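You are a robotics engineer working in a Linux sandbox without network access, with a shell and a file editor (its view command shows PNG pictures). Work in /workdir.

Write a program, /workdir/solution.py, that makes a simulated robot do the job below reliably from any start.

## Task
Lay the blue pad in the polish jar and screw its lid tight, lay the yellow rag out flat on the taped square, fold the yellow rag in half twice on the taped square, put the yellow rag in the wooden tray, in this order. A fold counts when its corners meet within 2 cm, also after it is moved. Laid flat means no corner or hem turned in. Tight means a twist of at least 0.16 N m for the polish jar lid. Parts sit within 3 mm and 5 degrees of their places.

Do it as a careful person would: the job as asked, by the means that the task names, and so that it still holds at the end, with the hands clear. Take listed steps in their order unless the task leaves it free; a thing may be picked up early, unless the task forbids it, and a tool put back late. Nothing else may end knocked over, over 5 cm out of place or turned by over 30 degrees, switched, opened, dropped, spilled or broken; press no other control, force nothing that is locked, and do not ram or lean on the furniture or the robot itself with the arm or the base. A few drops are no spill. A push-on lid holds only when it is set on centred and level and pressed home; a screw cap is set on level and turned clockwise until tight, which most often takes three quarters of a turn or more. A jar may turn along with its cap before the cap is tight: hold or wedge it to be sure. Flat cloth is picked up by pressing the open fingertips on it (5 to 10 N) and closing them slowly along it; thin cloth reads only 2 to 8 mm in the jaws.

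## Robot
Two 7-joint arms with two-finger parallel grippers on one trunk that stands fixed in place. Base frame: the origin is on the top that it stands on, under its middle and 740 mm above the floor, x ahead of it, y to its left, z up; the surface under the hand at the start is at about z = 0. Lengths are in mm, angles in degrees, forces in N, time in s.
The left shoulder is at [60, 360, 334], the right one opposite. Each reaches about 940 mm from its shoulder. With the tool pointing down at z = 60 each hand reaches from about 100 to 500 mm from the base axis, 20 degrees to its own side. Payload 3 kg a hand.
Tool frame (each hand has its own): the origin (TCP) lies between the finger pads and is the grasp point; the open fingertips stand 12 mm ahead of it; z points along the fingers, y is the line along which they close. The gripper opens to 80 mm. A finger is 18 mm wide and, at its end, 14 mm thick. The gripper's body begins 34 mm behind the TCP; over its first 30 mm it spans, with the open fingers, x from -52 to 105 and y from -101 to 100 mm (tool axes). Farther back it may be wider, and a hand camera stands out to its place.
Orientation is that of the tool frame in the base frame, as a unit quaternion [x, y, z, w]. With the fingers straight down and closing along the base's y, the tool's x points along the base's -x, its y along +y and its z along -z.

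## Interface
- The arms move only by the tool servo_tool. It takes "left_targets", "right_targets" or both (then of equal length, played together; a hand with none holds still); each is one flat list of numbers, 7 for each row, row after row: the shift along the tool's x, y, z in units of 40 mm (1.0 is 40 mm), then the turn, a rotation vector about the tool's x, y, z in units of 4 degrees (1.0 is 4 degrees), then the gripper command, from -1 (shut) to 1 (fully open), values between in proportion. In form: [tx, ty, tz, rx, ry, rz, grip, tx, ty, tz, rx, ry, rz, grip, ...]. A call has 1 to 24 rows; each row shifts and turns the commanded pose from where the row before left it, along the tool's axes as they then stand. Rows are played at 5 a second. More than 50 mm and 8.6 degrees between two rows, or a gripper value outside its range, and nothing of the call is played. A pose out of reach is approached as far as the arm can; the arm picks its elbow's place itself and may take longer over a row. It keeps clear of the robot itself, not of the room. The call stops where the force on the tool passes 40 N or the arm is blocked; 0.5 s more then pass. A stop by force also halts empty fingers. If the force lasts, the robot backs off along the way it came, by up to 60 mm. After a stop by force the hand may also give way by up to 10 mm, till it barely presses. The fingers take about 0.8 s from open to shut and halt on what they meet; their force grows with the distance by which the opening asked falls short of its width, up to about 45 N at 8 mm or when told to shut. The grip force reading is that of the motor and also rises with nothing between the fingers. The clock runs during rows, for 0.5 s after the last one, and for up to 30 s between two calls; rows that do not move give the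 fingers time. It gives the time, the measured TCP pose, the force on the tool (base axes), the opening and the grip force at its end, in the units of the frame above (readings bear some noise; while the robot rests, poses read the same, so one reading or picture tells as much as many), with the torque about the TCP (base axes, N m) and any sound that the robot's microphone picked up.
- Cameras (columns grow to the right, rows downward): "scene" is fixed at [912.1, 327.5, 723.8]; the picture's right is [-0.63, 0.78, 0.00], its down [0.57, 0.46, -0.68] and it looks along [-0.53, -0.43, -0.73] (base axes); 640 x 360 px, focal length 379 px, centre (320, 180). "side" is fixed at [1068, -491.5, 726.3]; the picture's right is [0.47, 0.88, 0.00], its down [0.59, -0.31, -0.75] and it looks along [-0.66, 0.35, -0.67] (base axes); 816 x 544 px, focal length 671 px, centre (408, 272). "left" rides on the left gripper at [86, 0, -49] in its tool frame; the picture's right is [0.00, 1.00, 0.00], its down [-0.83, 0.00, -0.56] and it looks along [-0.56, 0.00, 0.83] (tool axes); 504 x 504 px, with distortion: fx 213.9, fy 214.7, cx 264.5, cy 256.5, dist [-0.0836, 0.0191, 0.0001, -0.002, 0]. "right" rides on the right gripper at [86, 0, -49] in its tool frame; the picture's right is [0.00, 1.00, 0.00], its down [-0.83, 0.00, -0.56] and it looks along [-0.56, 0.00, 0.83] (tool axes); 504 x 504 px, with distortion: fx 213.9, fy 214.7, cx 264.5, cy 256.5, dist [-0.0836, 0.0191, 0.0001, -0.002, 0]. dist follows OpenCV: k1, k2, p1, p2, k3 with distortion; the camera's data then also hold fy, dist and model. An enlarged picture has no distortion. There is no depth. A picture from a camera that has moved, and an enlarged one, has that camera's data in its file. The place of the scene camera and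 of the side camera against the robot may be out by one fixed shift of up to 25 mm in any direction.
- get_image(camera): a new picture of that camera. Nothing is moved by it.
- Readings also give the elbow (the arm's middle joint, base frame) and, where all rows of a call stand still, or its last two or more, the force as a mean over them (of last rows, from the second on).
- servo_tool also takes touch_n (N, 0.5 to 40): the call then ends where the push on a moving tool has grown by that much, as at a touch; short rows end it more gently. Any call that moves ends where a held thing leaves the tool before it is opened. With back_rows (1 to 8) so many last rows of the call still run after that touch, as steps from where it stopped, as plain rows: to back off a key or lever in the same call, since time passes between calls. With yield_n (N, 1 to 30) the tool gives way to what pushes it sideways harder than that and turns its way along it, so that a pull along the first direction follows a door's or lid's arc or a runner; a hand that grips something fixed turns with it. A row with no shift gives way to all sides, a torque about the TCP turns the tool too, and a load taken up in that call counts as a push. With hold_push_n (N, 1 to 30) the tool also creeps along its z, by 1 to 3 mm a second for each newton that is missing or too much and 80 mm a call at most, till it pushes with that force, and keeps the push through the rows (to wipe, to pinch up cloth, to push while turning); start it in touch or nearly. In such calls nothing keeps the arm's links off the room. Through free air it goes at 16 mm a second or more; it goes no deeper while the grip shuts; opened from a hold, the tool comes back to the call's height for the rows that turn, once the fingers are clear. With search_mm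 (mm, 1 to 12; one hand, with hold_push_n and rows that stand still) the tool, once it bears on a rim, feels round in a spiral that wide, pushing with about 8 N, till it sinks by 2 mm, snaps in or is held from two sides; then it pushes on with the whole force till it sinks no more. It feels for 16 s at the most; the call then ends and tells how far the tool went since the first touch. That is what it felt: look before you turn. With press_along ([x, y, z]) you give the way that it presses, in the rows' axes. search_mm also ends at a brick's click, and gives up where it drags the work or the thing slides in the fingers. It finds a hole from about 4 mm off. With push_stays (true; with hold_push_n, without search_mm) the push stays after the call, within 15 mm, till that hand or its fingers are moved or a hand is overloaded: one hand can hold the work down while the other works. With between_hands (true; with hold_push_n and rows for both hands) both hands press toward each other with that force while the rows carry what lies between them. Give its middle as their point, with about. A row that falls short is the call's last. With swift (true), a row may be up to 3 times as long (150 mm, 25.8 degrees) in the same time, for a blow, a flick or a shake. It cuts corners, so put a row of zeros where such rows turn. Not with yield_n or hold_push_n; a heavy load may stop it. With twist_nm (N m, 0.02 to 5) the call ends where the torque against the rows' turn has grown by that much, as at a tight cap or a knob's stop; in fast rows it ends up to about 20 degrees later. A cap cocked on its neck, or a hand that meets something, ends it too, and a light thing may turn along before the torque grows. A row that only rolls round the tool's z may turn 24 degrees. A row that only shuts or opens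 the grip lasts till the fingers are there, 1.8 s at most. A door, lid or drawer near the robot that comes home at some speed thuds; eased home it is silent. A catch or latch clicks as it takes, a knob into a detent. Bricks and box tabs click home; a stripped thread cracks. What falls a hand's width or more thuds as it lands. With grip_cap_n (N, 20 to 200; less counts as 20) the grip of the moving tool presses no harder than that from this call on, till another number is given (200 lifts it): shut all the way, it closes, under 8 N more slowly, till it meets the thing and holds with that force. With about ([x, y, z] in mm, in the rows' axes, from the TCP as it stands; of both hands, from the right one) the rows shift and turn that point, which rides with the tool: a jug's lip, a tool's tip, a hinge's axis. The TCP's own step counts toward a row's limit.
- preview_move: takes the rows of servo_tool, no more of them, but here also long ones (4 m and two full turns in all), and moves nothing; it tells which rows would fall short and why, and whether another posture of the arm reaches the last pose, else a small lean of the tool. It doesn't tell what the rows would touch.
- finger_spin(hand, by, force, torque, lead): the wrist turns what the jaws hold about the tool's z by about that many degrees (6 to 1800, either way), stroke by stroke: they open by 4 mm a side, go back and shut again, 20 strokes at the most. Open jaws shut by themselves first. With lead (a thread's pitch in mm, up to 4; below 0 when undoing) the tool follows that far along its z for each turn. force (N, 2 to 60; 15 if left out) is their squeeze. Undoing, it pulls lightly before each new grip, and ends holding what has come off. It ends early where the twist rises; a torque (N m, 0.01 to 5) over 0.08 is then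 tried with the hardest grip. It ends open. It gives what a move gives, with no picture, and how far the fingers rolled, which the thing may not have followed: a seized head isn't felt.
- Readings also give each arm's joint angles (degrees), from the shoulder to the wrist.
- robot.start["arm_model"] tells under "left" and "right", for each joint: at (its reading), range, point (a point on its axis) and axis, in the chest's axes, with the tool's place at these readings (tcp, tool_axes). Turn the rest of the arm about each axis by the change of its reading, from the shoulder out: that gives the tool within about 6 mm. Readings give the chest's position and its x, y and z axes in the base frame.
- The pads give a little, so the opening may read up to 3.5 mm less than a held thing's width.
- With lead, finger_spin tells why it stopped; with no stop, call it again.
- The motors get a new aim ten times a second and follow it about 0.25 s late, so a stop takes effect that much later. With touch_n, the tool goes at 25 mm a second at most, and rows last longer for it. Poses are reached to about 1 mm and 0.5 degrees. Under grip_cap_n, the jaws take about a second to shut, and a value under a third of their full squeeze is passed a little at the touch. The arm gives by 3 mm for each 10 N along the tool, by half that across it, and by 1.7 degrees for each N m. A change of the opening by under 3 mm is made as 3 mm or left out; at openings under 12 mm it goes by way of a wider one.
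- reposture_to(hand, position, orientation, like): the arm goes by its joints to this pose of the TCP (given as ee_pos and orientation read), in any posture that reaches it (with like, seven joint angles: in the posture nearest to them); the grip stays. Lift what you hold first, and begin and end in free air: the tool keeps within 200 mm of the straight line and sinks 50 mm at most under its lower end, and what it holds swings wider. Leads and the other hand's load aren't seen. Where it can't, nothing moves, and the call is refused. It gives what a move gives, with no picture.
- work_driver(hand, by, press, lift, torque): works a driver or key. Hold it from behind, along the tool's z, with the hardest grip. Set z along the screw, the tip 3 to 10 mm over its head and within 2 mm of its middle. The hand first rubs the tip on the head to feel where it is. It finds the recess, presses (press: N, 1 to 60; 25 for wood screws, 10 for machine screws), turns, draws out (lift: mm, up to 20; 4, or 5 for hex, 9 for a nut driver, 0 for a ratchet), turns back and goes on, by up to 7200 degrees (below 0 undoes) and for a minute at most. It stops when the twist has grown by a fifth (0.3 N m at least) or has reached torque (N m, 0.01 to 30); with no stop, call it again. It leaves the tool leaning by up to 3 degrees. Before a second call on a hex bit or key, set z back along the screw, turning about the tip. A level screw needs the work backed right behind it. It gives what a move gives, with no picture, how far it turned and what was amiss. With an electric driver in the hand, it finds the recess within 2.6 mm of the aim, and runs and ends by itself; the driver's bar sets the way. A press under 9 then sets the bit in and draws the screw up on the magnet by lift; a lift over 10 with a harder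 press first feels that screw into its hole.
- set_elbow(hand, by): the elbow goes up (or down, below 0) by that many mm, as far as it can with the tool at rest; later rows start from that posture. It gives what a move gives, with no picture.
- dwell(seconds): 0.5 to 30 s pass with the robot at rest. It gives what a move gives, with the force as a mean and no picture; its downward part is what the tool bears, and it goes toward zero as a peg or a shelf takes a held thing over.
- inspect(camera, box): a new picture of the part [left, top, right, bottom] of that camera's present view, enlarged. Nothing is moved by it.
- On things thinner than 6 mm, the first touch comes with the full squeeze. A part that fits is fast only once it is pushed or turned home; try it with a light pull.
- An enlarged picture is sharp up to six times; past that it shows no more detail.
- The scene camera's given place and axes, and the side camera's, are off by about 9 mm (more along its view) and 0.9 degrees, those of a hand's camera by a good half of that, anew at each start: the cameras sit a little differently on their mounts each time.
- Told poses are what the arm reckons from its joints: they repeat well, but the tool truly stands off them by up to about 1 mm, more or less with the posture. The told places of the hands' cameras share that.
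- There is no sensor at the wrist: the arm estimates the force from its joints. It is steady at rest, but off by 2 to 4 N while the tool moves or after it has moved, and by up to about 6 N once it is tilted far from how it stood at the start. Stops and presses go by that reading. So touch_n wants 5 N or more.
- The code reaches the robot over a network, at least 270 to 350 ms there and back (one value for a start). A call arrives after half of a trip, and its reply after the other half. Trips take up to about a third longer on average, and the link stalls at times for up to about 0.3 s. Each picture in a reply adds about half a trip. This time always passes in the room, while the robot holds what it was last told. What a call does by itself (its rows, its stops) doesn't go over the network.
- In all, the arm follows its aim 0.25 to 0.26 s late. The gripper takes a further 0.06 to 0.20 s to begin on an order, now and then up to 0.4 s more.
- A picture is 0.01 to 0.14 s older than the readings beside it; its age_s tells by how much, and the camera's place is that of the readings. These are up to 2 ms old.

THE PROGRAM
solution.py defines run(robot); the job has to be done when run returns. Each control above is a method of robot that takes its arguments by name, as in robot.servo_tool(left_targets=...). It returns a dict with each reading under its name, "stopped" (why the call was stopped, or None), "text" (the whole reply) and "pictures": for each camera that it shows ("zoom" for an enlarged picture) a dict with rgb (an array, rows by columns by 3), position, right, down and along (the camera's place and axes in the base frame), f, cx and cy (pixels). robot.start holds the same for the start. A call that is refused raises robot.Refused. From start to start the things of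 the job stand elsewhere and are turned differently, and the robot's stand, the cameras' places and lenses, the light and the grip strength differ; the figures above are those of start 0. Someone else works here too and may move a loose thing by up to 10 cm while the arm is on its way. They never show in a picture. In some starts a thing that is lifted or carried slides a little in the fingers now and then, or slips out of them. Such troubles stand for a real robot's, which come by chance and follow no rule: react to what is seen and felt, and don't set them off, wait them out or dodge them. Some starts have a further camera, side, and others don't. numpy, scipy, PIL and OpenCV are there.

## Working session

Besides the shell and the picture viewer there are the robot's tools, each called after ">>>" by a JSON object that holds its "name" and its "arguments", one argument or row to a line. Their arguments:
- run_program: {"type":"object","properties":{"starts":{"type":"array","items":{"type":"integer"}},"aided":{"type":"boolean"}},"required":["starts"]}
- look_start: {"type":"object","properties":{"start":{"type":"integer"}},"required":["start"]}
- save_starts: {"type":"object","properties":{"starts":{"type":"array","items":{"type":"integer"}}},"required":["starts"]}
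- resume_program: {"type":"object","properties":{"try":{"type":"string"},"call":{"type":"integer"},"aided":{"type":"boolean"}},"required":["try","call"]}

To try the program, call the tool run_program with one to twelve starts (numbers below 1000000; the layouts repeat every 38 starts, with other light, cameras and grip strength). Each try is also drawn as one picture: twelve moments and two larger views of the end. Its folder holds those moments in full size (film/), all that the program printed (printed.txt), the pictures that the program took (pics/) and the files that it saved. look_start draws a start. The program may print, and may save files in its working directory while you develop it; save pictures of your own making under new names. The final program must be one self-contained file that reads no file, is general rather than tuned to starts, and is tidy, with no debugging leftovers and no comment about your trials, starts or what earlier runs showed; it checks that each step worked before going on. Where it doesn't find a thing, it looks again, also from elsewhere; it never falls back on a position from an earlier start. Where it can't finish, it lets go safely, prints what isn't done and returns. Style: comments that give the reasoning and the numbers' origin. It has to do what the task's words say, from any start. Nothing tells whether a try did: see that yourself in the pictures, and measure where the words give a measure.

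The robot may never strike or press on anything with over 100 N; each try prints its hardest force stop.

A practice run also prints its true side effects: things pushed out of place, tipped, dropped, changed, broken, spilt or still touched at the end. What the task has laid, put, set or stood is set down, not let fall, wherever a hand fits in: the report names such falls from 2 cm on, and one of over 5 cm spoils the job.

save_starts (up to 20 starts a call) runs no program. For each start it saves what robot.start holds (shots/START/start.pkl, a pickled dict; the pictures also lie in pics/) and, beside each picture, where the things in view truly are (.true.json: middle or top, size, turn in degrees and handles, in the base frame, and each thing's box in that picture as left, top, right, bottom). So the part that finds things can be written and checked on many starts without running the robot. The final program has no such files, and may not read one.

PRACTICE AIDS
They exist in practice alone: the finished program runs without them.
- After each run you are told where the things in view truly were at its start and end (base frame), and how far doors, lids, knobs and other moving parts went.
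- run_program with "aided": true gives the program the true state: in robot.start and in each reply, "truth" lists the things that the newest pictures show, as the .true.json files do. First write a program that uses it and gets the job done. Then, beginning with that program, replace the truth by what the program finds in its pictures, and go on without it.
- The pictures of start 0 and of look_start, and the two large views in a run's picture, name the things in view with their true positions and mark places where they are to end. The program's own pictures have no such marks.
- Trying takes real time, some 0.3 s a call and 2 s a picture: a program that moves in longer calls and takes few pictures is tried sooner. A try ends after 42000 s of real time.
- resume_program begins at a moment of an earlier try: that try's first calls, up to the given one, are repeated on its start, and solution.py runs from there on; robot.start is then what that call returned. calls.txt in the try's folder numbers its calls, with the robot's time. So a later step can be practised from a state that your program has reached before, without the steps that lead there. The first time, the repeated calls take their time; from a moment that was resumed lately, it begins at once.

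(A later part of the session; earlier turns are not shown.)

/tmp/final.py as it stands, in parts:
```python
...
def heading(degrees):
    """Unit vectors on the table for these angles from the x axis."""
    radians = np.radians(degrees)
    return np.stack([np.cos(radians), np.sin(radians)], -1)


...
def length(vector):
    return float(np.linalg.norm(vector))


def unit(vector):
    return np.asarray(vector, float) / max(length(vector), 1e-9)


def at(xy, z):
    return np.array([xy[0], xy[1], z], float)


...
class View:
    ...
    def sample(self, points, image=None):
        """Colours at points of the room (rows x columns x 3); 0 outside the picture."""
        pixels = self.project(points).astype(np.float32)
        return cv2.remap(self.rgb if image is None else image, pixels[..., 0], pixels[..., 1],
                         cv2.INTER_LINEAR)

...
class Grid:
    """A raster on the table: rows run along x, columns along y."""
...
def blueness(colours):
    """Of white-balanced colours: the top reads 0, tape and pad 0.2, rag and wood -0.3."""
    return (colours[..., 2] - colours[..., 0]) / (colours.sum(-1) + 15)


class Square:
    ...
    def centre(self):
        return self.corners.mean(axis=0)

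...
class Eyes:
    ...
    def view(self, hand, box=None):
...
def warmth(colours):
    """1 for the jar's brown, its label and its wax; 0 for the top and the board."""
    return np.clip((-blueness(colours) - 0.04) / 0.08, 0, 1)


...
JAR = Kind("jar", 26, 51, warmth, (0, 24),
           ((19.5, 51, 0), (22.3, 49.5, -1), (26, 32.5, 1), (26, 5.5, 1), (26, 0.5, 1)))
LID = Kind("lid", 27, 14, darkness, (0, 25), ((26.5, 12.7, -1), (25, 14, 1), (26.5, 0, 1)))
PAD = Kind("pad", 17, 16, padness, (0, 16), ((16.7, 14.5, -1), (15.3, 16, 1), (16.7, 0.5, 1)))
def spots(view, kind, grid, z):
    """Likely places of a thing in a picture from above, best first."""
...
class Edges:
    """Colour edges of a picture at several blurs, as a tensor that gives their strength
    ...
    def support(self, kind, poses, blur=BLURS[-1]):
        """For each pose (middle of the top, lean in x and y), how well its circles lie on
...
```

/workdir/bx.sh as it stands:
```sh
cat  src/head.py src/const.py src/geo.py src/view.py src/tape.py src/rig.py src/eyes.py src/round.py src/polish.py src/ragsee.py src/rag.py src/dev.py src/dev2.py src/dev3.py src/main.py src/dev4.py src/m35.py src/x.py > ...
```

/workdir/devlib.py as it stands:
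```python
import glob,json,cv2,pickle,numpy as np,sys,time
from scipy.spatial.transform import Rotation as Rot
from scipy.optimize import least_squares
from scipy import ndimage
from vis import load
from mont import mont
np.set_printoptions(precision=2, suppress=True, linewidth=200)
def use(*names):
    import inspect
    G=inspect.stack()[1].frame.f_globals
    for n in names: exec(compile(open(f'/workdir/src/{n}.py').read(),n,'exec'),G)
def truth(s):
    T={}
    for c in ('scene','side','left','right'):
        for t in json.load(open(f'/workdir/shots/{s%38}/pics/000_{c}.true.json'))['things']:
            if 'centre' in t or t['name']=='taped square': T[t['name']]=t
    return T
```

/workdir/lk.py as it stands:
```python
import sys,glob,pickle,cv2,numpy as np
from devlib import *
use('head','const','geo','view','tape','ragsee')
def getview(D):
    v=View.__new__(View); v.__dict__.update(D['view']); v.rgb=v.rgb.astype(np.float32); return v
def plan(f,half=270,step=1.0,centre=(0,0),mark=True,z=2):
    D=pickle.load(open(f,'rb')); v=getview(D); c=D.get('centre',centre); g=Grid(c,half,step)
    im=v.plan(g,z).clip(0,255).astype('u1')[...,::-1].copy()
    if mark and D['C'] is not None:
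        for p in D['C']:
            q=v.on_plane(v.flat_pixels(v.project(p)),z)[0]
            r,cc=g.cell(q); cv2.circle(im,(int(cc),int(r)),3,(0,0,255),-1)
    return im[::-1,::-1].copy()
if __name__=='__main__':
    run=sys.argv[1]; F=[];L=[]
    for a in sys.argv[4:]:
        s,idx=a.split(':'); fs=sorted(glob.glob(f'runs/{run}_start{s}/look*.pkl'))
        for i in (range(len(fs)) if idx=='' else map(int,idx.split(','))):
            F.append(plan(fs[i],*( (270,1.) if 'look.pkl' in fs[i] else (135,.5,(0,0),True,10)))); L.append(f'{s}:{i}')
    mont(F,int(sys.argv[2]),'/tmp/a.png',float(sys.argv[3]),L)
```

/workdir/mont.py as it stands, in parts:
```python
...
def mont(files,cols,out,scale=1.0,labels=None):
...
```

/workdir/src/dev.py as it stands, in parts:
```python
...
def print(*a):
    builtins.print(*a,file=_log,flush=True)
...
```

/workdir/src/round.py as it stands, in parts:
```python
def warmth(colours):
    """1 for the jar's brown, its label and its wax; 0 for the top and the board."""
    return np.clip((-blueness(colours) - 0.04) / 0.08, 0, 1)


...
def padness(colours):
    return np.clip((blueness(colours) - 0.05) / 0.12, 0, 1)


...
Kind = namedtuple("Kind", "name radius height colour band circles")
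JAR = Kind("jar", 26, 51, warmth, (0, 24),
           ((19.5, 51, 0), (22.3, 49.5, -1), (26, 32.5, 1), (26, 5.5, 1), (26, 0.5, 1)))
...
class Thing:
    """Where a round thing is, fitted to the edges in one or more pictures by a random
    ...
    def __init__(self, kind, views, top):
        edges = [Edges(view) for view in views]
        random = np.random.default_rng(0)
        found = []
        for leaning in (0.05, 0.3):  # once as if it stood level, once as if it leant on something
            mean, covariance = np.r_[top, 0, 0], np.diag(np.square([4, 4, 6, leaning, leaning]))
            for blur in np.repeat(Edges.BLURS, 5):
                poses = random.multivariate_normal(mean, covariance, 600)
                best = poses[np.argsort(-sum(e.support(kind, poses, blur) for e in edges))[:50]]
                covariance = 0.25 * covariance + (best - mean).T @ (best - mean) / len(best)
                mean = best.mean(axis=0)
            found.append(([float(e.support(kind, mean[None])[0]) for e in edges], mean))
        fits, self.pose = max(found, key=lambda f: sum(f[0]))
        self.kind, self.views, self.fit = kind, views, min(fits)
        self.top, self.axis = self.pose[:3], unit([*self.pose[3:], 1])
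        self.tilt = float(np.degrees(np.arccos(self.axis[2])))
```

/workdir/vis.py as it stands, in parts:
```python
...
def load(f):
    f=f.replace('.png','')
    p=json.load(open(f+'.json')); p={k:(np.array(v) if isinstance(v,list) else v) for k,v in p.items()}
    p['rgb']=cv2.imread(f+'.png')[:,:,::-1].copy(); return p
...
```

```bash
cd /workdir && cat > t_multi.py <<'E'
import glob,sys,time
from lk import *
use('round')
from multiprocessing import Pool
K={'pad':PAD,'lid':LID,'jar':JAR}
def search(kind,edges,mean,sd,n=600,rep=5,seed=0):
    random=np.random.default_rng(seed); covariance=np.diag(np.square(sd))
    for blur in np.repeat(Edges.BLURS,rep):
        poses=random.multivariate_normal(mean,covariance,n)
        best=poses[np.argsort(-sum(e.support(kind,poses,blur) for e in edges))[:n//12]]
        covariance=0.25*covariance+(best-mean).T@(best-mean)/len(best); mean=best.mean(axis=0)
    return [float(e.support(kind,mean[None])[0]) for e in edges],mean
def one(f):
    D=pickle.load(open(f,'rb')); tag=f[-7:-4]; kind=K[tag]
    if tag not in D['T']: return None
    V=[getview(dict(view=v)) for v in D['views']]; edges=[Edges(v) for v in V]; t=D['T'][tag]
    if length((D['top']-t[0])[:2])>25: return None
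    out=[]; t0=time.time()
    R=[search(kind,edges,np.r_[D['top'],0,0],[4,4,6,l,l]) for l in (.05,.3)]; t1=time.time()
    R+=[search(kind,edges,np.r_[D['top'],0,0]+np.r_[w*kind.height/2,0,w],[4,4,6,.15,.15],300) for w in .5*heading(np.arange(0,360,90))]; t2=time.time()
    def d(r):
        ax=unit([*r[1][3:],1]); return '%.2f/%.2f t%2d e%.0f'%(min(r[0]),np.mean(r[0]),np.degrees(np.arccos(ax[2])),length((r[1][:3]-ax*kind.height/2-t[0])[:2]))
    a=max(R[:2],key=lambda r:sum(r[0])); b=max(R,key=lambda r:sum(r[0]))
    return '%s t%2d | %s | %s %s %.1f %.1f'%(f[5:],t[2],d(a),d(b),'***' if sum(b[0])>sum(a[0])+.04 else '',t1-t0,t2-t1)
if __name__=='__main__':
    fs=sorted(f for r in sys.argv[1:] for f in glob.glob(f'runs/{r}_start*/keep*.pkl') if f[-7:-4] in K)
    cv2.setNumThreads(1)
    for r in Pool(4).imap(one,fs):
        if r: print(r)
E
nproc; python t_multi.py 052
```

```text
2
052_start1/keep01_pad.pkl t31 | 0.53/0.57 t31 e1 | 0.53/0.57 t31 e1  1.7 1.7
052_start1/keep02_lid.pkl t18 | 0.48/0.51 t14 e1 | 0.48/0.51 t14 e0  1.5 1.7
052_start1/keep04_pad.pkl t31 | 0.37/0.48 t29 e1 | 0.55/0.61 t30 e1 *** 1.7 1.9
052_start1/keep05_lid.pkl t18 | 0.49/0.52 t14 e1 | 0.49/0.52 t14 e1  1.6 1.7
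052_start102/keep01_pad.pkl t37 | 0.29/0.42 t36 e1 | 0.29/0.42 t36 e1  1.7 1.9
052_start102/keep02_lid.pkl t17 | 0.29/0.41 t16 e1 | 0.29/0.41 t16 e1  1.7 1.9
052_start102/keep04_pad.pkl t37 | 0.30/0.38 t11 e1 | 0.32/0.42 t34 e3 *** 1.7 1.6
052_start12/keep01_pad.pkl t 0 | 0.61/0.65 t 0 e0 | 0.61/0.65 t 0 e0  1.5 1.7
052_start12/keep02_lid.pkl t23 | 0.47/0.56 t20 e1 | 0.47/0.56 t20 e1  1.7 1.8
052_start12/keep04_pad.pkl t 0 | 0.56/0.61 t 0 e1 | 0.56/0.61 t 0 e1  1.7 1.7
052_start12/keep05_lid.pkl t23 | 0.48/0.55 t20 e1 | 0.48/0.55 t20 e1  1.7 1.9
052_start13/keep01_pad.pkl t 0 | 0.62/0.64 t 0 e1 | 0.62/0.64 t 0 e1  1.5 1.7
052_start13/keep02_lid.pkl t16 | 0.52/0.55 t12 e1 | 0.52/0.55 t12 e1  1.7 1.7
052_start13/keep04_pad.pkl t 0 | 0.59/0.61 t 0 e0 | 0.59/0.61 t 0 e0  1.6 1.7
052_start140/keep01_pad.pkl t37 | 0.62/0.64 t36 e1 | 0.62/0.64 t36 e1  1.4 1.7
052_start140/keep02_lid.pkl t17 | 0.54/0.57 t16 e1 | 0.54/0.57 t16 e1  1.7 2.1
052_start140/keep04_pad.pkl t37 | 0.61/0.65 t35 e1 | 0.61/0.65 t35 e1  1.8 1.8
052_start153/keep01_pad.pkl t31 | 0.23/0.42 t23 e3 | 0.40/0.48 t26 e1 *** 1.8 1.8
052_start153/keep02_lid.pkl t18 | 0.39/0.48 t14 e1 | 0.39/0.48 t14 e1  1.7 2.0
052_start153/keep04_pad.pkl t31 | 0.25/0.43 t20 e3 | 0.42/0.47 t26 e1 *** 1.7 1.9
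052_start153/keep05_lid.pkl t18 | 0.44/0.47 t15 e1 | 0.41/0.47 t16 e2  1.8 1.8
052_start17/keep01_pad.pkl t 0 | 0.49/0.56 t 3 e0 | 0.50/0.56 t 3 e0  1.5 1.9
052_start17/keep02_lid.pkl t 0 | 0.41/0.48 t 1 e1 | 0.44/0.49 t 1 e1  1.8 2.1
052_start17/keep04_pad.pkl t 0 | 0.46/0.55 t 1 e0 | 0.46/0.55 t 1 e0  1.7 2.2
052_start26/keep01_pad.pkl t37 | 0.60/0.63 t36 e0 | 0.60/0.63 t36 e0  2.0 2.0
052_start26/keep02_lid.pkl t17 | 0.49/0.56 t13 e1 | 0.49/0.56 t13 e1  1.9 2.0
052_start26/keep04_pad.pkl t37 | 0.61/0.64 t36 e0 | 0.61/0.64 t36 e0  1.8 2.0
052_start33/keep01_pad.pkl t 0 | 0.50/0.52 t 3 e0 | 0.50/0.52 t 3 e0  2.0 2.1
052_start33/keep02_lid.pkl t 0 | 0.46/0.50 t 2 e1 | 0.46/0.50 t 2 e1  1.9 2.1
052_start33/keep04_pad.pkl t 0 | 0.33/0.49 t 2 e1 | 0.33/0.49 t 1 e1  2.0 2.0
052_start39/keep01_pad.pkl t31 | 0.36/0.47 t26 e1 | 0.59/0.63 t30 e1 *** 1.9 2.2
052_start39/keep02_lid.pkl t18 | 0.53/0.58 t15 e0 | 0.53/0.58 t15 e0  1.8 2.0
052_start39/keep04_pad.pkl t31 | 0.41/0.48 t25 e0 | 0.59/0.64 t30 e1 *** 1.8 1.8
052_start39/keep05_lid.pkl t18 | 0.56/0.59 t15 e0 | 0.56/0.59 t15 e0  1.9 1.9
052_start64/keep01_pad.pkl t37 | 0.43/0.53 t35 e1 | 0.43/0.53 t35 e1  1.7 2.1
052_start64/keep02_lid.pkl t17 | 0.42/0.53 t16 e2 | 0.43/0.53 t16 e2  1.8 2.2
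052_start64/keep04_pad.pkl t37 | 0.48/0.57 t35 e1 | 0.48/0.57 t35 e1  1.9 2.1
052_start7/keep01_pad.pkl t 0 | 0.60/0.65 t 0 e1 | 0.60/0.65 t 0 e1  1.9 2.0
052_start7/keep02_lid.pkl t24 | 0.53/0.56 t21 e1 | 0.53/0.56 t21 e1  1.7 1.9
052_start7/keep04_pad.pkl t 0 | 0.60/0.65 t 0 e0 | 0.60/0.65 t 0 e0  1.9 1.4
052_start7/keep05_lid.pkl t24 | 0.52/0.54 t21 e1 | 0.52/0.54 t21 e1  1.2 0.8
```

```bash
cd /workdir && sed -e 's/if length((D\[.top.\]-t\[0\])\[:2\])>25: return None/if length((D["top"]-t[0])[:2])<25: return None/' t_multi.py > t_multi2.py && python t_multi2.py 052 036 037 038 039 040; python t_multi.py 036 037 | cut -c1-110 | awk '{print}' | sort -t'|' -k3 | head -30
```

```text
036_start26/keep08_lid.pkl t 0 | 0.26/0.32 t16 e278 | 0.26/0.34 t71 e281 *** 2.1 2.3
036_start8/keep05_lid.pkl t 0 | 0.19/0.30 t64 e80 | 0.18/0.32 t65 e82 *** 2.1 2.1
037_start39/keep04_pad.pkl t 0 | 0.18/0.24 t11 e120 | 0.18/0.32 t66 e121 *** 1.9 2.1
037_start51/keep03_jar.pkl t 0 | 0.48/0.59 t 0 e0 | 0.48/0.59 t 0 e0  3.8 4.1
052_start13/keep05_lid.pkl t16 | 0.20/0.29 t72 e129 | 0.17/0.31 t62 e131 *** 2.0 2.2
052_start140/keep05_lid.pkl t17 | 0.07/0.21 t67 e264 | 0.07/0.21 t67 e264  2.1 2.2
052_start17/keep05_lid.pkl t 0 | 0.16/0.24 t27 e54 | 0.16/0.24 t27 e54  2.0 2.2
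052_start26/keep05_lid.pkl t17 | 0.11/0.23 t68 e263 | 0.11/0.23 t68 e263  2.0 1.9
052_start33/keep05_lid.pkl t 0 | 0.26/0.35 t66 e168 | 0.34/0.37 t43 e148 *** 1.7 2.1
052_start64/keep05_lid.pkl t17 | 0.14/0.31 t72 e129 | 0.14/0.31 t72 e129  1.3 0.9
036_start2/keep05_lid.pkl t 0 | 0.32/0.44 t 3 e1 | 0.33/0.44 t 3 e1  1.9 2.4
036_start2/keep02_pad.pkl t 0 | 0.32/0.47 t 4 e1 | 0.33/0.47 t 4 e1  1.5 1.9
037_start47/keep08_lid.pkl t 0 | 0.36/0.47 t 1 e1 | 0.36/0.47 t 1 e1  1.2 1.6
037_start42/keep05_lid.pkl t 0 | 0.40/0.53 t 1 e1 | 0.40/0.53 t 1 e1  1.3 1.6
037_start47/keep02_pad.pkl t 0 | 0.40/0.53 t 2 e1 | 0.40/0.53 t 2 e1  1.2 1.6
036_start9/keep05_lid.pkl t 0 | 0.42/0.50 t 1 e1 | 0.42/0.50 t 1 e1  1.5 1.7
037_start70/keep05_lid.pkl t 0 | 0.42/0.51 t 0 e0 | 0.42/0.51 t 0 e0  1.1 0.8
036_start1/keep05_lid.pkl t18 | 0.42/0.51 t14 e1 | 0.42/0.51 t14 e1  1.8 1.9
036_start26/keep05_lid.pkl t17 | 0.42/0.53 t14 e1 | 0.42/0.53 t14 e1  2.1 2.8
036_start4/keep05_lid.pkl t23 | 0.42/0.54 t22 e1 | 0.42/0.54 t22 e1  1.5 1.7
037_start45/keep04_lid.pkl t24 | 0.43/0.49 t21 e1 | 0.43/0.49 t21 e1  1.3 1.5
037_start42/keep02_pad.pkl t 0 | 0.43/0.51 t 5 e1 | 0.43/0.51 t 5 e1  1.3 1.6
037_start41/keep04_lid.pkl t20 | 0.44/0.53 t17 e1 | 0.43/0.53 t17 e1  1.4 1.5
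036_start1/keep08_lid.pkl t 0 | 0.43/0.54 t 1 e1 | 0.43/0.54 t 1 e1  1.5 1.9
036_start2/keep08_lid.pkl t 0 | 0.45/0.49 t 1 e1 | 0.45/0.49 t 1 e1  2.2 2.3
036_start6/keep05_lid.pkl t 0 | 0.44/0.53 t 2 e1 | 0.45/0.53 t 2 e1  1.5 1.5
037_start40/keep04_lid.pkl t 0 | 0.43/0.49 t 0 e1 | 0.46/0.49 t 0 e1  1.4 1.6
037_start49/keep04_lid.pkl t 0 | 0.45/0.51 t 1 e1 | 0.46/0.51 t 0 e1  1.3 1.6
037_start42/keep04_lid.pkl t23 | 0.46/0.52 t19 e0 | 0.46/0.52 t19 e0  1.5 1.5
037_start47/keep06_pad.pkl t 0 | 0.46/0.54 t 1 e1 | 0.46/0.54 t 1 e1  1.3 1.5
036_start1/keep02_pad.pkl t31 | 0.46/0.57 t25 e1 | 0.46/0.57 t26 e1  1.7 1.9
037_start47/keep09_lid.pkl t 0 | 0.47/0.51 t 0 e1 | 0.47/0.51 t 0 e1  1.5 1.7
036_start4/keep08_lid.pkl t 0 | 0.47/0.53 t 2 e0 | 0.47/0.53 t 2 e0  1.6 1.7
037_start47/keep04_pad.pkl t 0 | 0.47/0.54 t 5 e1 | 0.47/0.54 t 5 e1  1.4 1.5
036_start8/keep10_lid.pkl t 0 | 0.47/0.55 t 1 e1 | 0.47/0.55 t 1 e1  1.4 1.5
036_start13/keep07_lid.pkl t16 | 0.51/0.55 t13 e1 | 0.47/0.55 t12 e1  1.7 1.7
037_start70/keep02_pad.pkl t 0 | 0.47/0.58 t 1 e0 | 0.47/0.58 t 1 e0  1.3 1.5
037_start64/keep05_lid.pkl t 0 | 0.47/0.53 t 0 e2 | 0.48/0.53 t 0 e2  1.4 1.5
037_start64/keep04_lid.pkl t17 | 0.48/0.53 t13 e1 | 0.48/0.53 t13 e1  1.2 1.6
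036_start6/keep08_lid.pkl t 0 | 0.48/0.54 t 0 e1 | 0.48/0.54 t 0 e1  1.7 1.7
```

```bash
cd /workdir && cat > t_dark.py <<'E'
import glob,sys
from lk import *
use('round')
def share2(view, colour, centre, radii):
    points = Grid(centre, 45).points(centre[2])
    off = np.linalg.norm(points - centre, axis=-1)
    return float(colour(view.sample(points))[(off >= radii[0]) & (off <= radii[1])].mean())
R=[]
for f in sorted(glob.glob('runs/*/keep*_lid.pkl')):
    D=pickle.load(open(f,'rb'))
    if 'lid' not in D['T']: continue
    t=D['T']['lid']; V=[getview(dict(view=v)) for v in D['views']]; p=D['pose']
    s=[share2(v,darkness,p[:3],(0,15)) for v in V]
    R.append((length((p[:3]-t[0])[:2])<8,np.mean(s),f[5:],np.round(s,2).tolist(),int(t[0][2])))
R.sort()
for r in [r for r in R if not r[0]]+[r for r in R if r[0]][:14]: print(r)
print(len(R))
for f in sorted(glob.glob('runs/*/keep*_over.pkl')):
    D=pickle.load(open(f,'rb')); T=D['T']
    if 'jar' in T and 'pad' in T and length((T['jar'][0]-T['pad'][0])[:2])<10:
        v=getview(dict(view=D['views'][0])); sp=spots(v,JAR,Grid((20,320),270,1.5),57); print(f,[int(length((p-T['jar'][0])[:2])) for p in sp])
E
python t_dark.py
```

```text
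(False, np.float64(0.0007652345229871571), '052_start17/keep05_lid.pkl', [0.0, 0.0, 0.0, 0.0], 18)
(False, np.float64(0.07349426648579538), '052_start64/keep05_lid.pkl', [0.01, 0.0, 0.13, 0.15], 15)
(False, np.float64(0.08193697431124747), '036_start8/keep05_lid.pkl', [0.17, 0.01, 0.03, 0.12], 7)
(False, np.float64(0.09663866180926561), '052_start13/keep05_lid.pkl', [0.13, 0.02, 0.08, 0.15], 13)
(False, np.float64(0.1111827856511809), '036_start26/keep08_lid.pkl', [0.0, 0.39, 0.04, 0.01], 6)
(False, np.float64(0.19410834577865899), '052_start33/keep05_lid.pkl', [0.11, 0.38, 0.28, 0.01], 18)
(False, np.float64(0.3650725744664669), '052_start140/keep05_lid.pkl', [0.76, 0.19, 0.16, 0.35], 15)
(False, np.float64(0.48067721724510193), '052_start26/keep05_lid.pkl', [0.92, 0.3, 0.27, 0.44], 14)
(True, np.float64(0.39091670513153076), '036_start9/keep05_lid.pkl', [0.46, 0.91, 0.19, 0.0], 19)
(True, np.float64(0.4144418640062213), '037_start47/keep08_lid.pkl', [0.06, 0.69, 0.9, 0.0], 19)
(True, np.float64(0.4410566911101341), '036_start0/keep05_lid.pkl', [0.63, 0.61, 0.22, 0.31], 16)
(True, np.float64(0.4534081928431988), '036_start4/keep05_lid.pkl', [0.51, 0.07, 0.57, 0.67], 17)
(True, np.float64(0.4953932836651802), '036_start16/keep05_lid.pkl', [0.49, 0.5, 0.36, 0.63], 14)
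(True, np.float64(0.5222255505505018), '036_start6/keep05_lid.pkl', [0.7, 0.78, 0.61, 0.0], 19)
(True, np.float64(0.5244268998503685), '037_start41/keep04_lid.pkl', [0.54, 0.35, 0.6, 0.6], 16)
(True, np.float64(0.5259601771831512), '036_start2/keep05_lid.pkl', [0.78, 0.73, 0.59, 0.0], 19)
(True, np.float64(0.5297314710915089), '036_start8/keep07_lid.pkl', [0.1, 0.48, 0.79, 0.75], 7)
(True, np.float64(0.5443267002701759), '036_start26/keep05_lid.pkl', [0.55, 0.53, 0.47, 0.63], 14)
(True, np.float64(0.5452538728713989), '037_start42/keep04_lid.pkl', [0.59, 0.26, 0.67, 0.66], 17)
(True, np.float64(0.5551960915327072), '037_start49/keep04_lid.pkl', [0.35, 0.96, 0.91, 0.0], 19)
(True, np.float64(0.5634024143218994), '052_start140/keep02_lid.pkl', [0.56, 0.56, 0.61, 0.52], 15)
(True, np.float64(0.5810506045818329), '037_start38/keep04_lid.pkl', [0.5, 0.5, 0.78, 0.55], 15)
72
runs/036_start8/keep06_over.pkl [212, 260]
```

```bash
cd /workdir && cat runs/036_start8/log.txt | cut -c1-140; python - <<'E'
import glob,sys
from lk import *
use('round')
D=pickle.load(open('runs/036_start8/keep06_over.pkl','rb')); v=getview(dict(view=D['views'][0])); print(D['T'],v.pos)
g=Grid((20,320),270,1.5); P=v.plan(g,57)
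mont([v.rgb.clip(0,255).astype('u1')[...,::-1].copy(),cv2.resize(P.clip(0,255).astype('u1')[::-1,::-1,::-1].copy(),(504,504)),cv2.resize(np.dstack([warmth(P)*255]*3).astype('u1')[::-1,::-1].copy(),(504,504))],3,'/tmp/a.png',1)
E
```

```text
VAR squeeze=27 off=0 push=28
spots {'jar': '[[-49,334,63],[-16,126,63],[44,89,63]]', 'pad': '[[26,322,28],[179,206,28],[-175,206,28]]', 'lid': '[[132,268,26],[-32,340,26
SAW t29 jar [-54.0,331.3,64.7] tilt 0.2 fit 0.66 err [0.3,0.1,1.2] true tilt 0
SAW t39 pad [25.1,321.6,29.8] tilt 0.4 fit 0.59 err [0.5,0.3,1.8] true tilt 0
   last look 0.58 yaw -180
  gripped t53 [26.2,322.0,33.8] F[0,2,2] M0.07 w27.9 g4 jar[-54,331,38] y173 t0
  lifted t56 [25.7,322.2,105.0] F[1,1,1] M-0.04 w28.2 g2 
   jar look 0.67
  over the jar t60 [-53.4,331.4,78.1] F[0,0,1] M0.00 w28.2 g3 
  laid t62 [-53.6,331.4,136.3] F[-1,1,-1] M-0.12 w42.2 g0 jar[-54,331,38] y173 t0 pad[-1,0,15] y1 t0
SAW t73 lid [110.7,261.7,37.1] tilt 64.9 fit 0.18 err [-34.1,73.7,27.1] true tilt 0
SAW t86 lid [144.0,182.2,15.5] tilt 1.0 fit 0.48 err [-0.0,0.6,1.5] true tilt 0
   last look 0.52 yaw -224
  gripped t94 [144.2,182.2,15.9] F[1,0,4] M0.04 w52.4 g35 jar[-54,331,38] y173 t0 pad[-1,0,15] y1 t0
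  lifted t97 [144.7,182.4,104.2] F[0,1,1] M-0.08 w52.4 g36 
SAW t107 jar [-54.2,331.5,65.0] tilt 0.4 fit 0.66 err [0.2,0.2,1.5] true tilt 0
  set on t112 [-53.6,331.0,74.8] F[1,2,1] M0.05 w52.1 g35 jar[-53,331,38] y174 t0 pad[2,-1,15] y10 t0 lid[-1,0,28] y-110 t3
  stroke t118 [-51.4,330.9,68.5] F[-1,3,28] M-0.01 w52.1 g34 jar[-51,331,37] y170 t0 pad[2,-2,16] y9 t0 lid[0,-1,24] y-50 t0
  regrip t126 [-54.8,331.4,70.0] F[0,2,1] M-0.09 w52.7 g35 
  stroke t135 [-52.8,329.5,66.4] F[2,-1,25] M0.06 w52.7 g35 jar[-53,330,37] y10 t0 pad[-2,1,16] y9 t0 lid[0,0,22] y164 t0
  twist 0.50 t148 [-50.1,330.4,69.3] F[-2,0,28] M0.11 w52.1 g35 jar[-51,330,37] y-25 t0 pad[-1,2,16] y9 t0 lid[0,0,22] y164 t0
    cut 149 stopped in row 2 (left hand): the torque grew by the amount asked; the commanded pose is now the measured one
  twist 0.12 t149 [-50.0,330.2,69.7] F[1,0,0] M-0.02 w52.1 g35 
    cut 151 stopped in row 4 (left hand): the torque grew by the amount asked; the commanded pose is now the measured one
  twist 0.16 t151 [-46.8,329.0,69.3] F[-4,2,10] M-0.09 w52.1 g36 
    cut 153 stopped in row 3 (left hand): the torque grew by the amount asked; the commanded pose is now the measured one
  twist 0.20 t153 [-44.5,328.2,69.3] F[1,1,7] M-0.09 w52.1 g35 
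    cut 155 stopped in row 4 (left hand): the torque grew by the amount asked; the commanded pose is now the measured one
  twist 0.25 t155 [-41.8,326.8,69.3] F[0,1,2] M-0.08 w52.1 g35 
    cut 158 stopped in row 9 (left hand): the torque grew by the amount asked; the commanded pose is now the measured one
  twist 0.30 t158 [-37.6,324.2,69.5] F[0,3,5] M-0.12 w52.1 g35 
  twist 0.40 t163 [-35.6,320.9,69.4] F[0,-3,28] M0.17 w52.1 g35 jar[-35,322,37] y-122 t1 pad[2,1,16] y9 t1 lid[0,0,22] y164 t1
  clear t167 [-53.9,331.2,140.5] F[1,1,-1] M-0.18 w66.0 g0 jar[-33,326,38] y-121 t0 pad[1,1,15] y10 t0 lid[0,0,22] y164 t0
SAW t178 lid [-32.4,326.9,67.2] tilt 1.6 fit 0.48 err [0.8,0.6,0.2] true tilt 0
    cut 191 stopped in row 5 (left hand): the torque grew by the amount asked; the commanded pose is now the measured one
  air 0.08 t191 [-53.9,332.2,141.2] F[1,2,0] M-0.01 w66.0 g0 
  air 0.12 t194 [-53.7,331.9,141.1] F[0,1,0] M-0.07 w66.0 g0 
  air 0.16 t196 [-53.5,332.0,140.9] F[1,2,-1] M-0.06 w66.0 g0 
{'jar': (array([-54.28, 331.14,  38.  ]), 173.0, 0), 'pad': (array([-55.28, 331.14,  53.  ]), 174.0, 0), 'lid': (array([144.1 , 181.64,   7.  ]), 142.0, 0)} [ 21.81 320.29 350.41]
```

View /tmp/a.png

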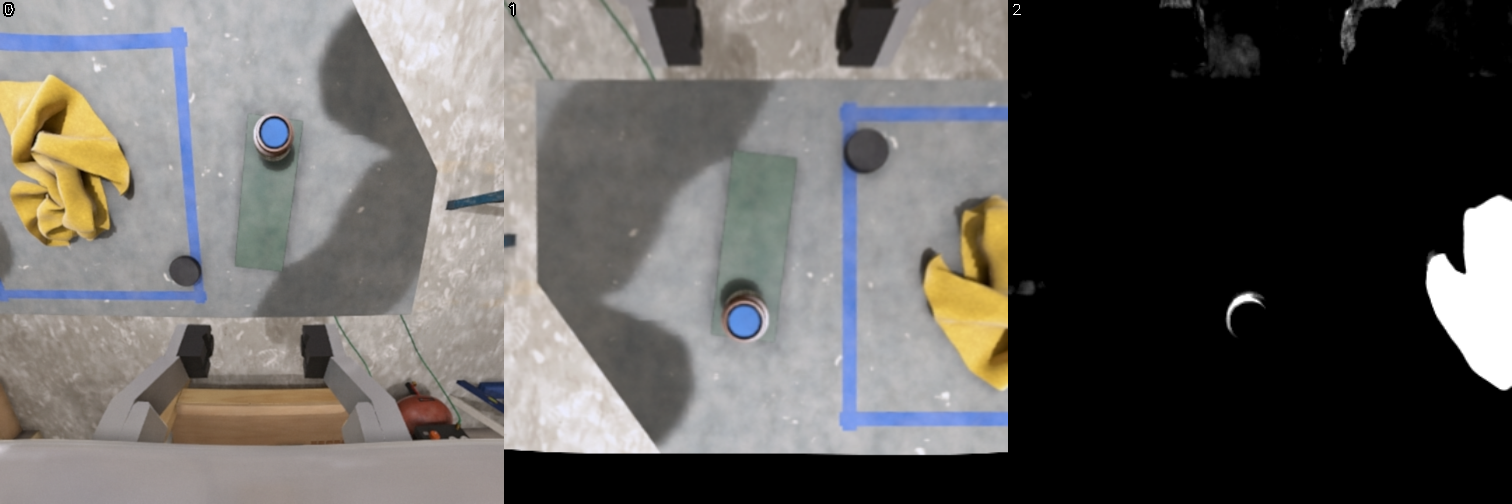

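```bash
cd /workdir && cp -r src old/src52 && python - <<'E'
import re
def sub(f,a,b):
    s=open(f).read(); assert s.count(a)==1,(f,a,s.count(a)); open(f,'w').write(s.replace(a,b))
sub('src/round.py','''def warmth(colours):
    """1 for the jar's brown, its label and its wax; 0 for the top and the board."""
    return np.clip((-blueness(colours) - 0.04) / 0.08, 0, 1)
''','''def jarness(colours):
    """1 for the jar's brown, its label, its wax and a pad inside it; 0 for the top and the board."""
    return np.maximum(np.clip((-blueness(colours) - 0.04) / 0.08, 0, 1), padness(colours))
''')
sub('src/round.py','Kind("jar", 26, 51, warmth,','Kind("jar", 26, 51, jarness,')
sub('src/round.py','''        for leaning in (0.05, 0.3):  # once as if it stood level, once as if it leant on something
            mean, covariance = np.r_[top, 0, 0], np.diag(np.square([4, 4, 6, leaning, leaning]))
''','''        # One search begins level, four as if the thing leant on something, each another way.
        for lean, doubt in [(np.zeros(2), 0.05)] + [(0.45 * way, 0.2) for way in heading([0, 90, 180, 270])]:
            mean = np.r_[top + at(lean, 0) * kind.height / 2, lean]
            covariance = np.diag(np.square([4, 4, 6, doubt, doubt]))
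''')
E
cat > t_multi3.py <<'E'
import glob,sys,time
from lk import *
use('round')
from multiprocessing import Pool
K={'pad':PAD,'lid':LID,'jar':JAR}
def one(f):
    D=pickle.load(open(f,'rb')); tag=f[-7:-4]; kind=K[tag]
    if tag not in D['T']: return None
    V=[getview(dict(view=v)) for v in D['views']]; t=D['T'][tag]; t0=time.time()
    if len(V)<4: return None
    th=Thing(kind,V,D['top']); e=length((th.top-th.axis*kind.height/2-t[0])[:2])
    mean=np.mean([Edges(v).support(kind,th.pose[None])[0] for v in V])
    return (tag,e>10,th.fit,'%s true t%2d | %.2f/%.2f t%2d e%.1f %.1fs'%(f[5:],t[2],th.fit,mean,th.tilt,e,time.time()-t0),abs(th.tilt-t[2]),e)
if __name__=='__main__':
    fs=sorted(f for r in sys.argv[1:] for f in glob.glob(f'runs/{r}_start*/keep*.pkl') if f[-7:-4] in K)
    cv2.setNumThreads(1)
    R=sorted(r for r in Pool(2).imap(one,fs) if r)
    for k in K:
        G=[r for r in R if r[0]==k and not r[1]]
        print(k,len(G))
        for r in G[:5]+[r for r in G[5:] if r[4]>5 or r[5]>2.5]: print('  ',r[3])
        for r in R:
            if r[0]==k and r[1]: print('   FALSE',r[3])
E
python - <<'E'
import glob,sys
from lk import *
use('round')
import collections
C=collections.Counter()
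for f in sorted(glob.glob('runs/*/keep*_over.pkl')):
    D=pickle.load(open(f,'rb')); T=D['T']
    if 'jar' in T:
        v=getview(dict(view=D['views'][0])); sp=spots(v,JAR,Grid(v.pos,270,1.5),57); d=[int(length((p-T['jar'][0])[:2])) for p in sp]
        if not d or d[0]>6 or 'start8' in f: print(f,d)
        C[len(d)]+=1
print(C)
E
timeout 570 python t_multi3.py 036 037 052
```

```text
runs/036_start8/keep00_over.pkl [4, 79, 211, 243, 156]
runs/036_start8/keep06_over.pkl [4, 247, 212, 156, 180]
Counter({6: 19, 5: 19, 4: 10, 3: 1, 2: 1})
pad 51
   052_start102/keep01_pad.pkl true t37 | 0.29/0.42 t36 e1.3 3.2s
   052_start102/keep04_pad.pkl true t37 | 0.32/0.43 t35 e2.7 3.2s
   036_start2/keep02_pad.pkl true t 0 | 0.32/0.47 t 3 e1.5 3.2s
   052_start33/keep04_pad.pkl true t 0 | 0.33/0.49 t 2 e1.1 3.1s
   037_start47/keep02_pad.pkl true t 0 | 0.40/0.53 t 2 e1.2 3.1s
   037_start42/keep02_pad.pkl true t 0 | 0.43/0.51 t 5 e0.6 3.2s
   037_start47/keep04_pad.pkl true t 0 | 0.47/0.54 t 5 e0.6 3.3s
   037_start39/keep06_pad.pkl true t 0 | 0.53/0.59 t 6 e0.7 3.1s
   FALSE 037_start39/keep04_pad.pkl true t 0 | 0.20/0.31 t79 e120.0 3.4s
lid 64
   052_start102/keep02_lid.pkl true t17 | 0.31/0.42 t12 e0.2 3.3s
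   036_start2/keep05_lid.pkl true t 0 | 0.33/0.44 t 3 e1.4 3.3s
   037_start47/keep08_lid.pkl true t 0 | 0.36/0.48 t 1 e0.9 3.1s
   052_start153/keep02_lid.pkl true t18 | 0.39/0.48 t14 e1.4 3.2s
   037_start42/keep05_lid.pkl true t 0 | 0.40/0.53 t 1 e0.5 3.2s
   FALSE 052_start140/keep05_lid.pkl true t17 | 0.07/0.21 t67 e263.9 3.2s
   FALSE 052_start26/keep05_lid.pkl true t17 | 0.11/0.23 t68 e263.0 3.1s
   FALSE 052_start13/keep05_lid.pkl true t16 | 0.15/0.32 t81 e135.0 3.5s
   FALSE 052_start17/keep05_lid.pkl true t 0 | 0.16/0.24 t27 e54.4 3.3s
   FALSE 052_start64/keep05_lid.pkl true t17 | 0.16/0.32 t68 e129.9 3.2s
   FALSE 036_start8/keep05_lid.pkl true t 0 | 0.18/0.31 t65 e82.0 3.7s
   FALSE 036_start26/keep08_lid.pkl true t 0 | 0.25/0.38 t65 e285.7 3.4s
   FALSE 052_start33/keep05_lid.pkl true t 0 | 0.33/0.37 t43 e148.7 3.2s
jar 54
   037_start42/keep01_jar.pkl true t 0 | 0.47/0.59 t 0 e0.9 5.1s
   037_start51/keep03_jar.pkl true t 0 | 0.48/0.59 t 0 e0.1 5.3s
   037_start41/keep01_jar.pkl true t 0 | 0.51/0.62 t 0 e0.4 4.8s
   037_start70/keep01_jar.pkl true t 0 | 0.52/0.59 t 1 e0.3 5.0s
   037_start64/keep01_jar.pkl true t 0 | 0.52/0.60 t 1 e1.0 4.8s
```

```bash
cd /workdir && cat > t_multi4.py <<'E'
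import glob,sys,time
from lk import *
use('round')
from multiprocessing import Pool
def one(a):
    f,kind=a; kind=dict(jar=JAR,lid=LID)[kind]
    D=pickle.load(open(f,'rb'))
    V=[getview(dict(view=v)) for v in D['views']]
    if len(V)<4: return None
    th=Thing(kind,V,at(D['top'],6+kind.height)); mean=np.mean([Edges(v).support(kind,th.pose[None])[0] for v in V])
    return (kind.name,f[-7:-4],round(float(mean),2),round(th.fit,2),int(th.tilt),int(th.top[2]),f[5:])
if __name__=='__main__':
    fs=sorted(glob.glob('runs/052_start*/keep0[12]*.pkl'))
    A=[(f,'jar') for f in fs]+[(f,'lid') for f in fs if 'pad' in f]+[(f,'lid') for f in sorted(glob.glob('runs/037_start*/keep01_jar.pkl'))]
    cv2.setNumThreads(1)
    for r in sorted(r for r in Pool(2).imap(one,A) if r): print(*r)
E
python t_multi4.py
```

```text
jar lid 0.31 0.22 25 29 052_start153/keep02_lid.pkl
jar lid 0.32 0.22 25 31 052_start12/keep02_lid.pkl
jar lid 0.32 0.25 24 32 052_start39/keep02_lid.pkl
jar lid 0.32 0.26 18 32 052_start33/keep02_lid.pkl
jar lid 0.32 0.26 19 30 052_start13/keep02_lid.pkl
jar lid 0.32 0.27 29 27 052_start64/keep02_lid.pkl
jar lid 0.33 0.22 22 30 052_start1/keep02_lid.pkl
jar lid 0.33 0.29 15 29 052_start140/keep02_lid.pkl
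jar lid 0.34 0.31 10 28 052_start102/keep02_lid.pkl
jar lid 0.34 0.33 12 31 052_start26/keep02_lid.pkl
jar lid 0.35 0.29 22 33 052_start17/keep02_lid.pkl
jar lid 0.36 0.34 30 27 052_start7/keep02_lid.pkl
jar pad 0.25 0.21 40 23 052_start140/keep01_pad.pkl
jar pad 0.26 0.17 33 21 052_start33/keep01_pad.pkl
jar pad 0.26 0.21 37 20 052_start17/keep01_pad.pkl
jar pad 0.26 0.21 38 17 052_start12/keep01_pad.pkl
jar pad 0.27 0.17 32 17 052_start153/keep01_pad.pkl
jar pad 0.27 0.19 35 16 052_start102/keep01_pad.pkl
jar pad 0.27 0.2 30 16 052_start39/keep01_pad.pkl
jar pad 0.27 0.2 45 20 052_start13/keep01_pad.pkl
jar pad 0.27 0.21 14 16 052_start64/keep01_pad.pkl
jar pad 0.28 0.19 30 20 052_start1/keep01_pad.pkl
jar pad 0.28 0.23 53 13 052_start26/keep01_pad.pkl
jar pad 0.29 0.25 38 17 052_start7/keep01_pad.pkl
lid jar 0.5 0.47 12 56 037_start42/keep01_jar.pkl
lid jar 0.51 0.37 30 54 037_start70/keep01_jar.pkl
lid jar 0.52 0.47 4 35 037_start46/keep01_jar.pkl
lid jar 0.52 0.49 6 35 037_start45/keep01_jar.pkl
lid jar 0.53 0.49 14 33 037_start49/keep01_jar.pkl
lid jar 0.53 0.5 3 55 037_start38/keep01_jar.pkl
lid jar 0.53 0.5 5 33 037_start40/keep01_jar.pkl
lid jar 0.53 0.51 13 34 037_start47/keep01_jar.pkl
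lid jar 0.55 0.49 9 36 037_start39/keep01_jar.pkl
lid jar 0.55 0.5 14 33 037_start64/keep01_jar.pkl
lid jar 0.55 0.51 20 30 037_start51/keep01_jar.pkl
lid jar 0.56 0.51 14 32 037_start41/keep01_jar.pkl
lid pad 0.25 0.2 27 23 052_start12/keep01_pad.pkl
lid pad 0.26 0.16 36 21 052_start13/keep01_pad.pkl
lid pad 0.26 0.18 50 38 052_start17/keep01_pad.pkl
lid pad 0.27 0.22 36 11 052_start39/keep01_pad.pkl
lid pad 0.27 0.22 37 11 052_start1/keep01_pad.pkl
lid pad 0.27 0.23 26 23 052_start33/keep01_pad.pkl
lid pad 0.27 0.23 32 17 052_start153/keep01_pad.pkl
lid pad 0.28 0.22 13 28 052_start7/keep01_pad.pkl
lid pad 0.29 0.22 34 16 052_start64/keep01_pad.pkl
lid pad 0.3 0.23 33 14 052_start102/keep01_pad.pkl
lid pad 0.31 0.24 36 15 052_start140/keep01_pad.pkl
lid pad 0.31 0.26 37 16 052_start26/keep01_pad.pkl
```

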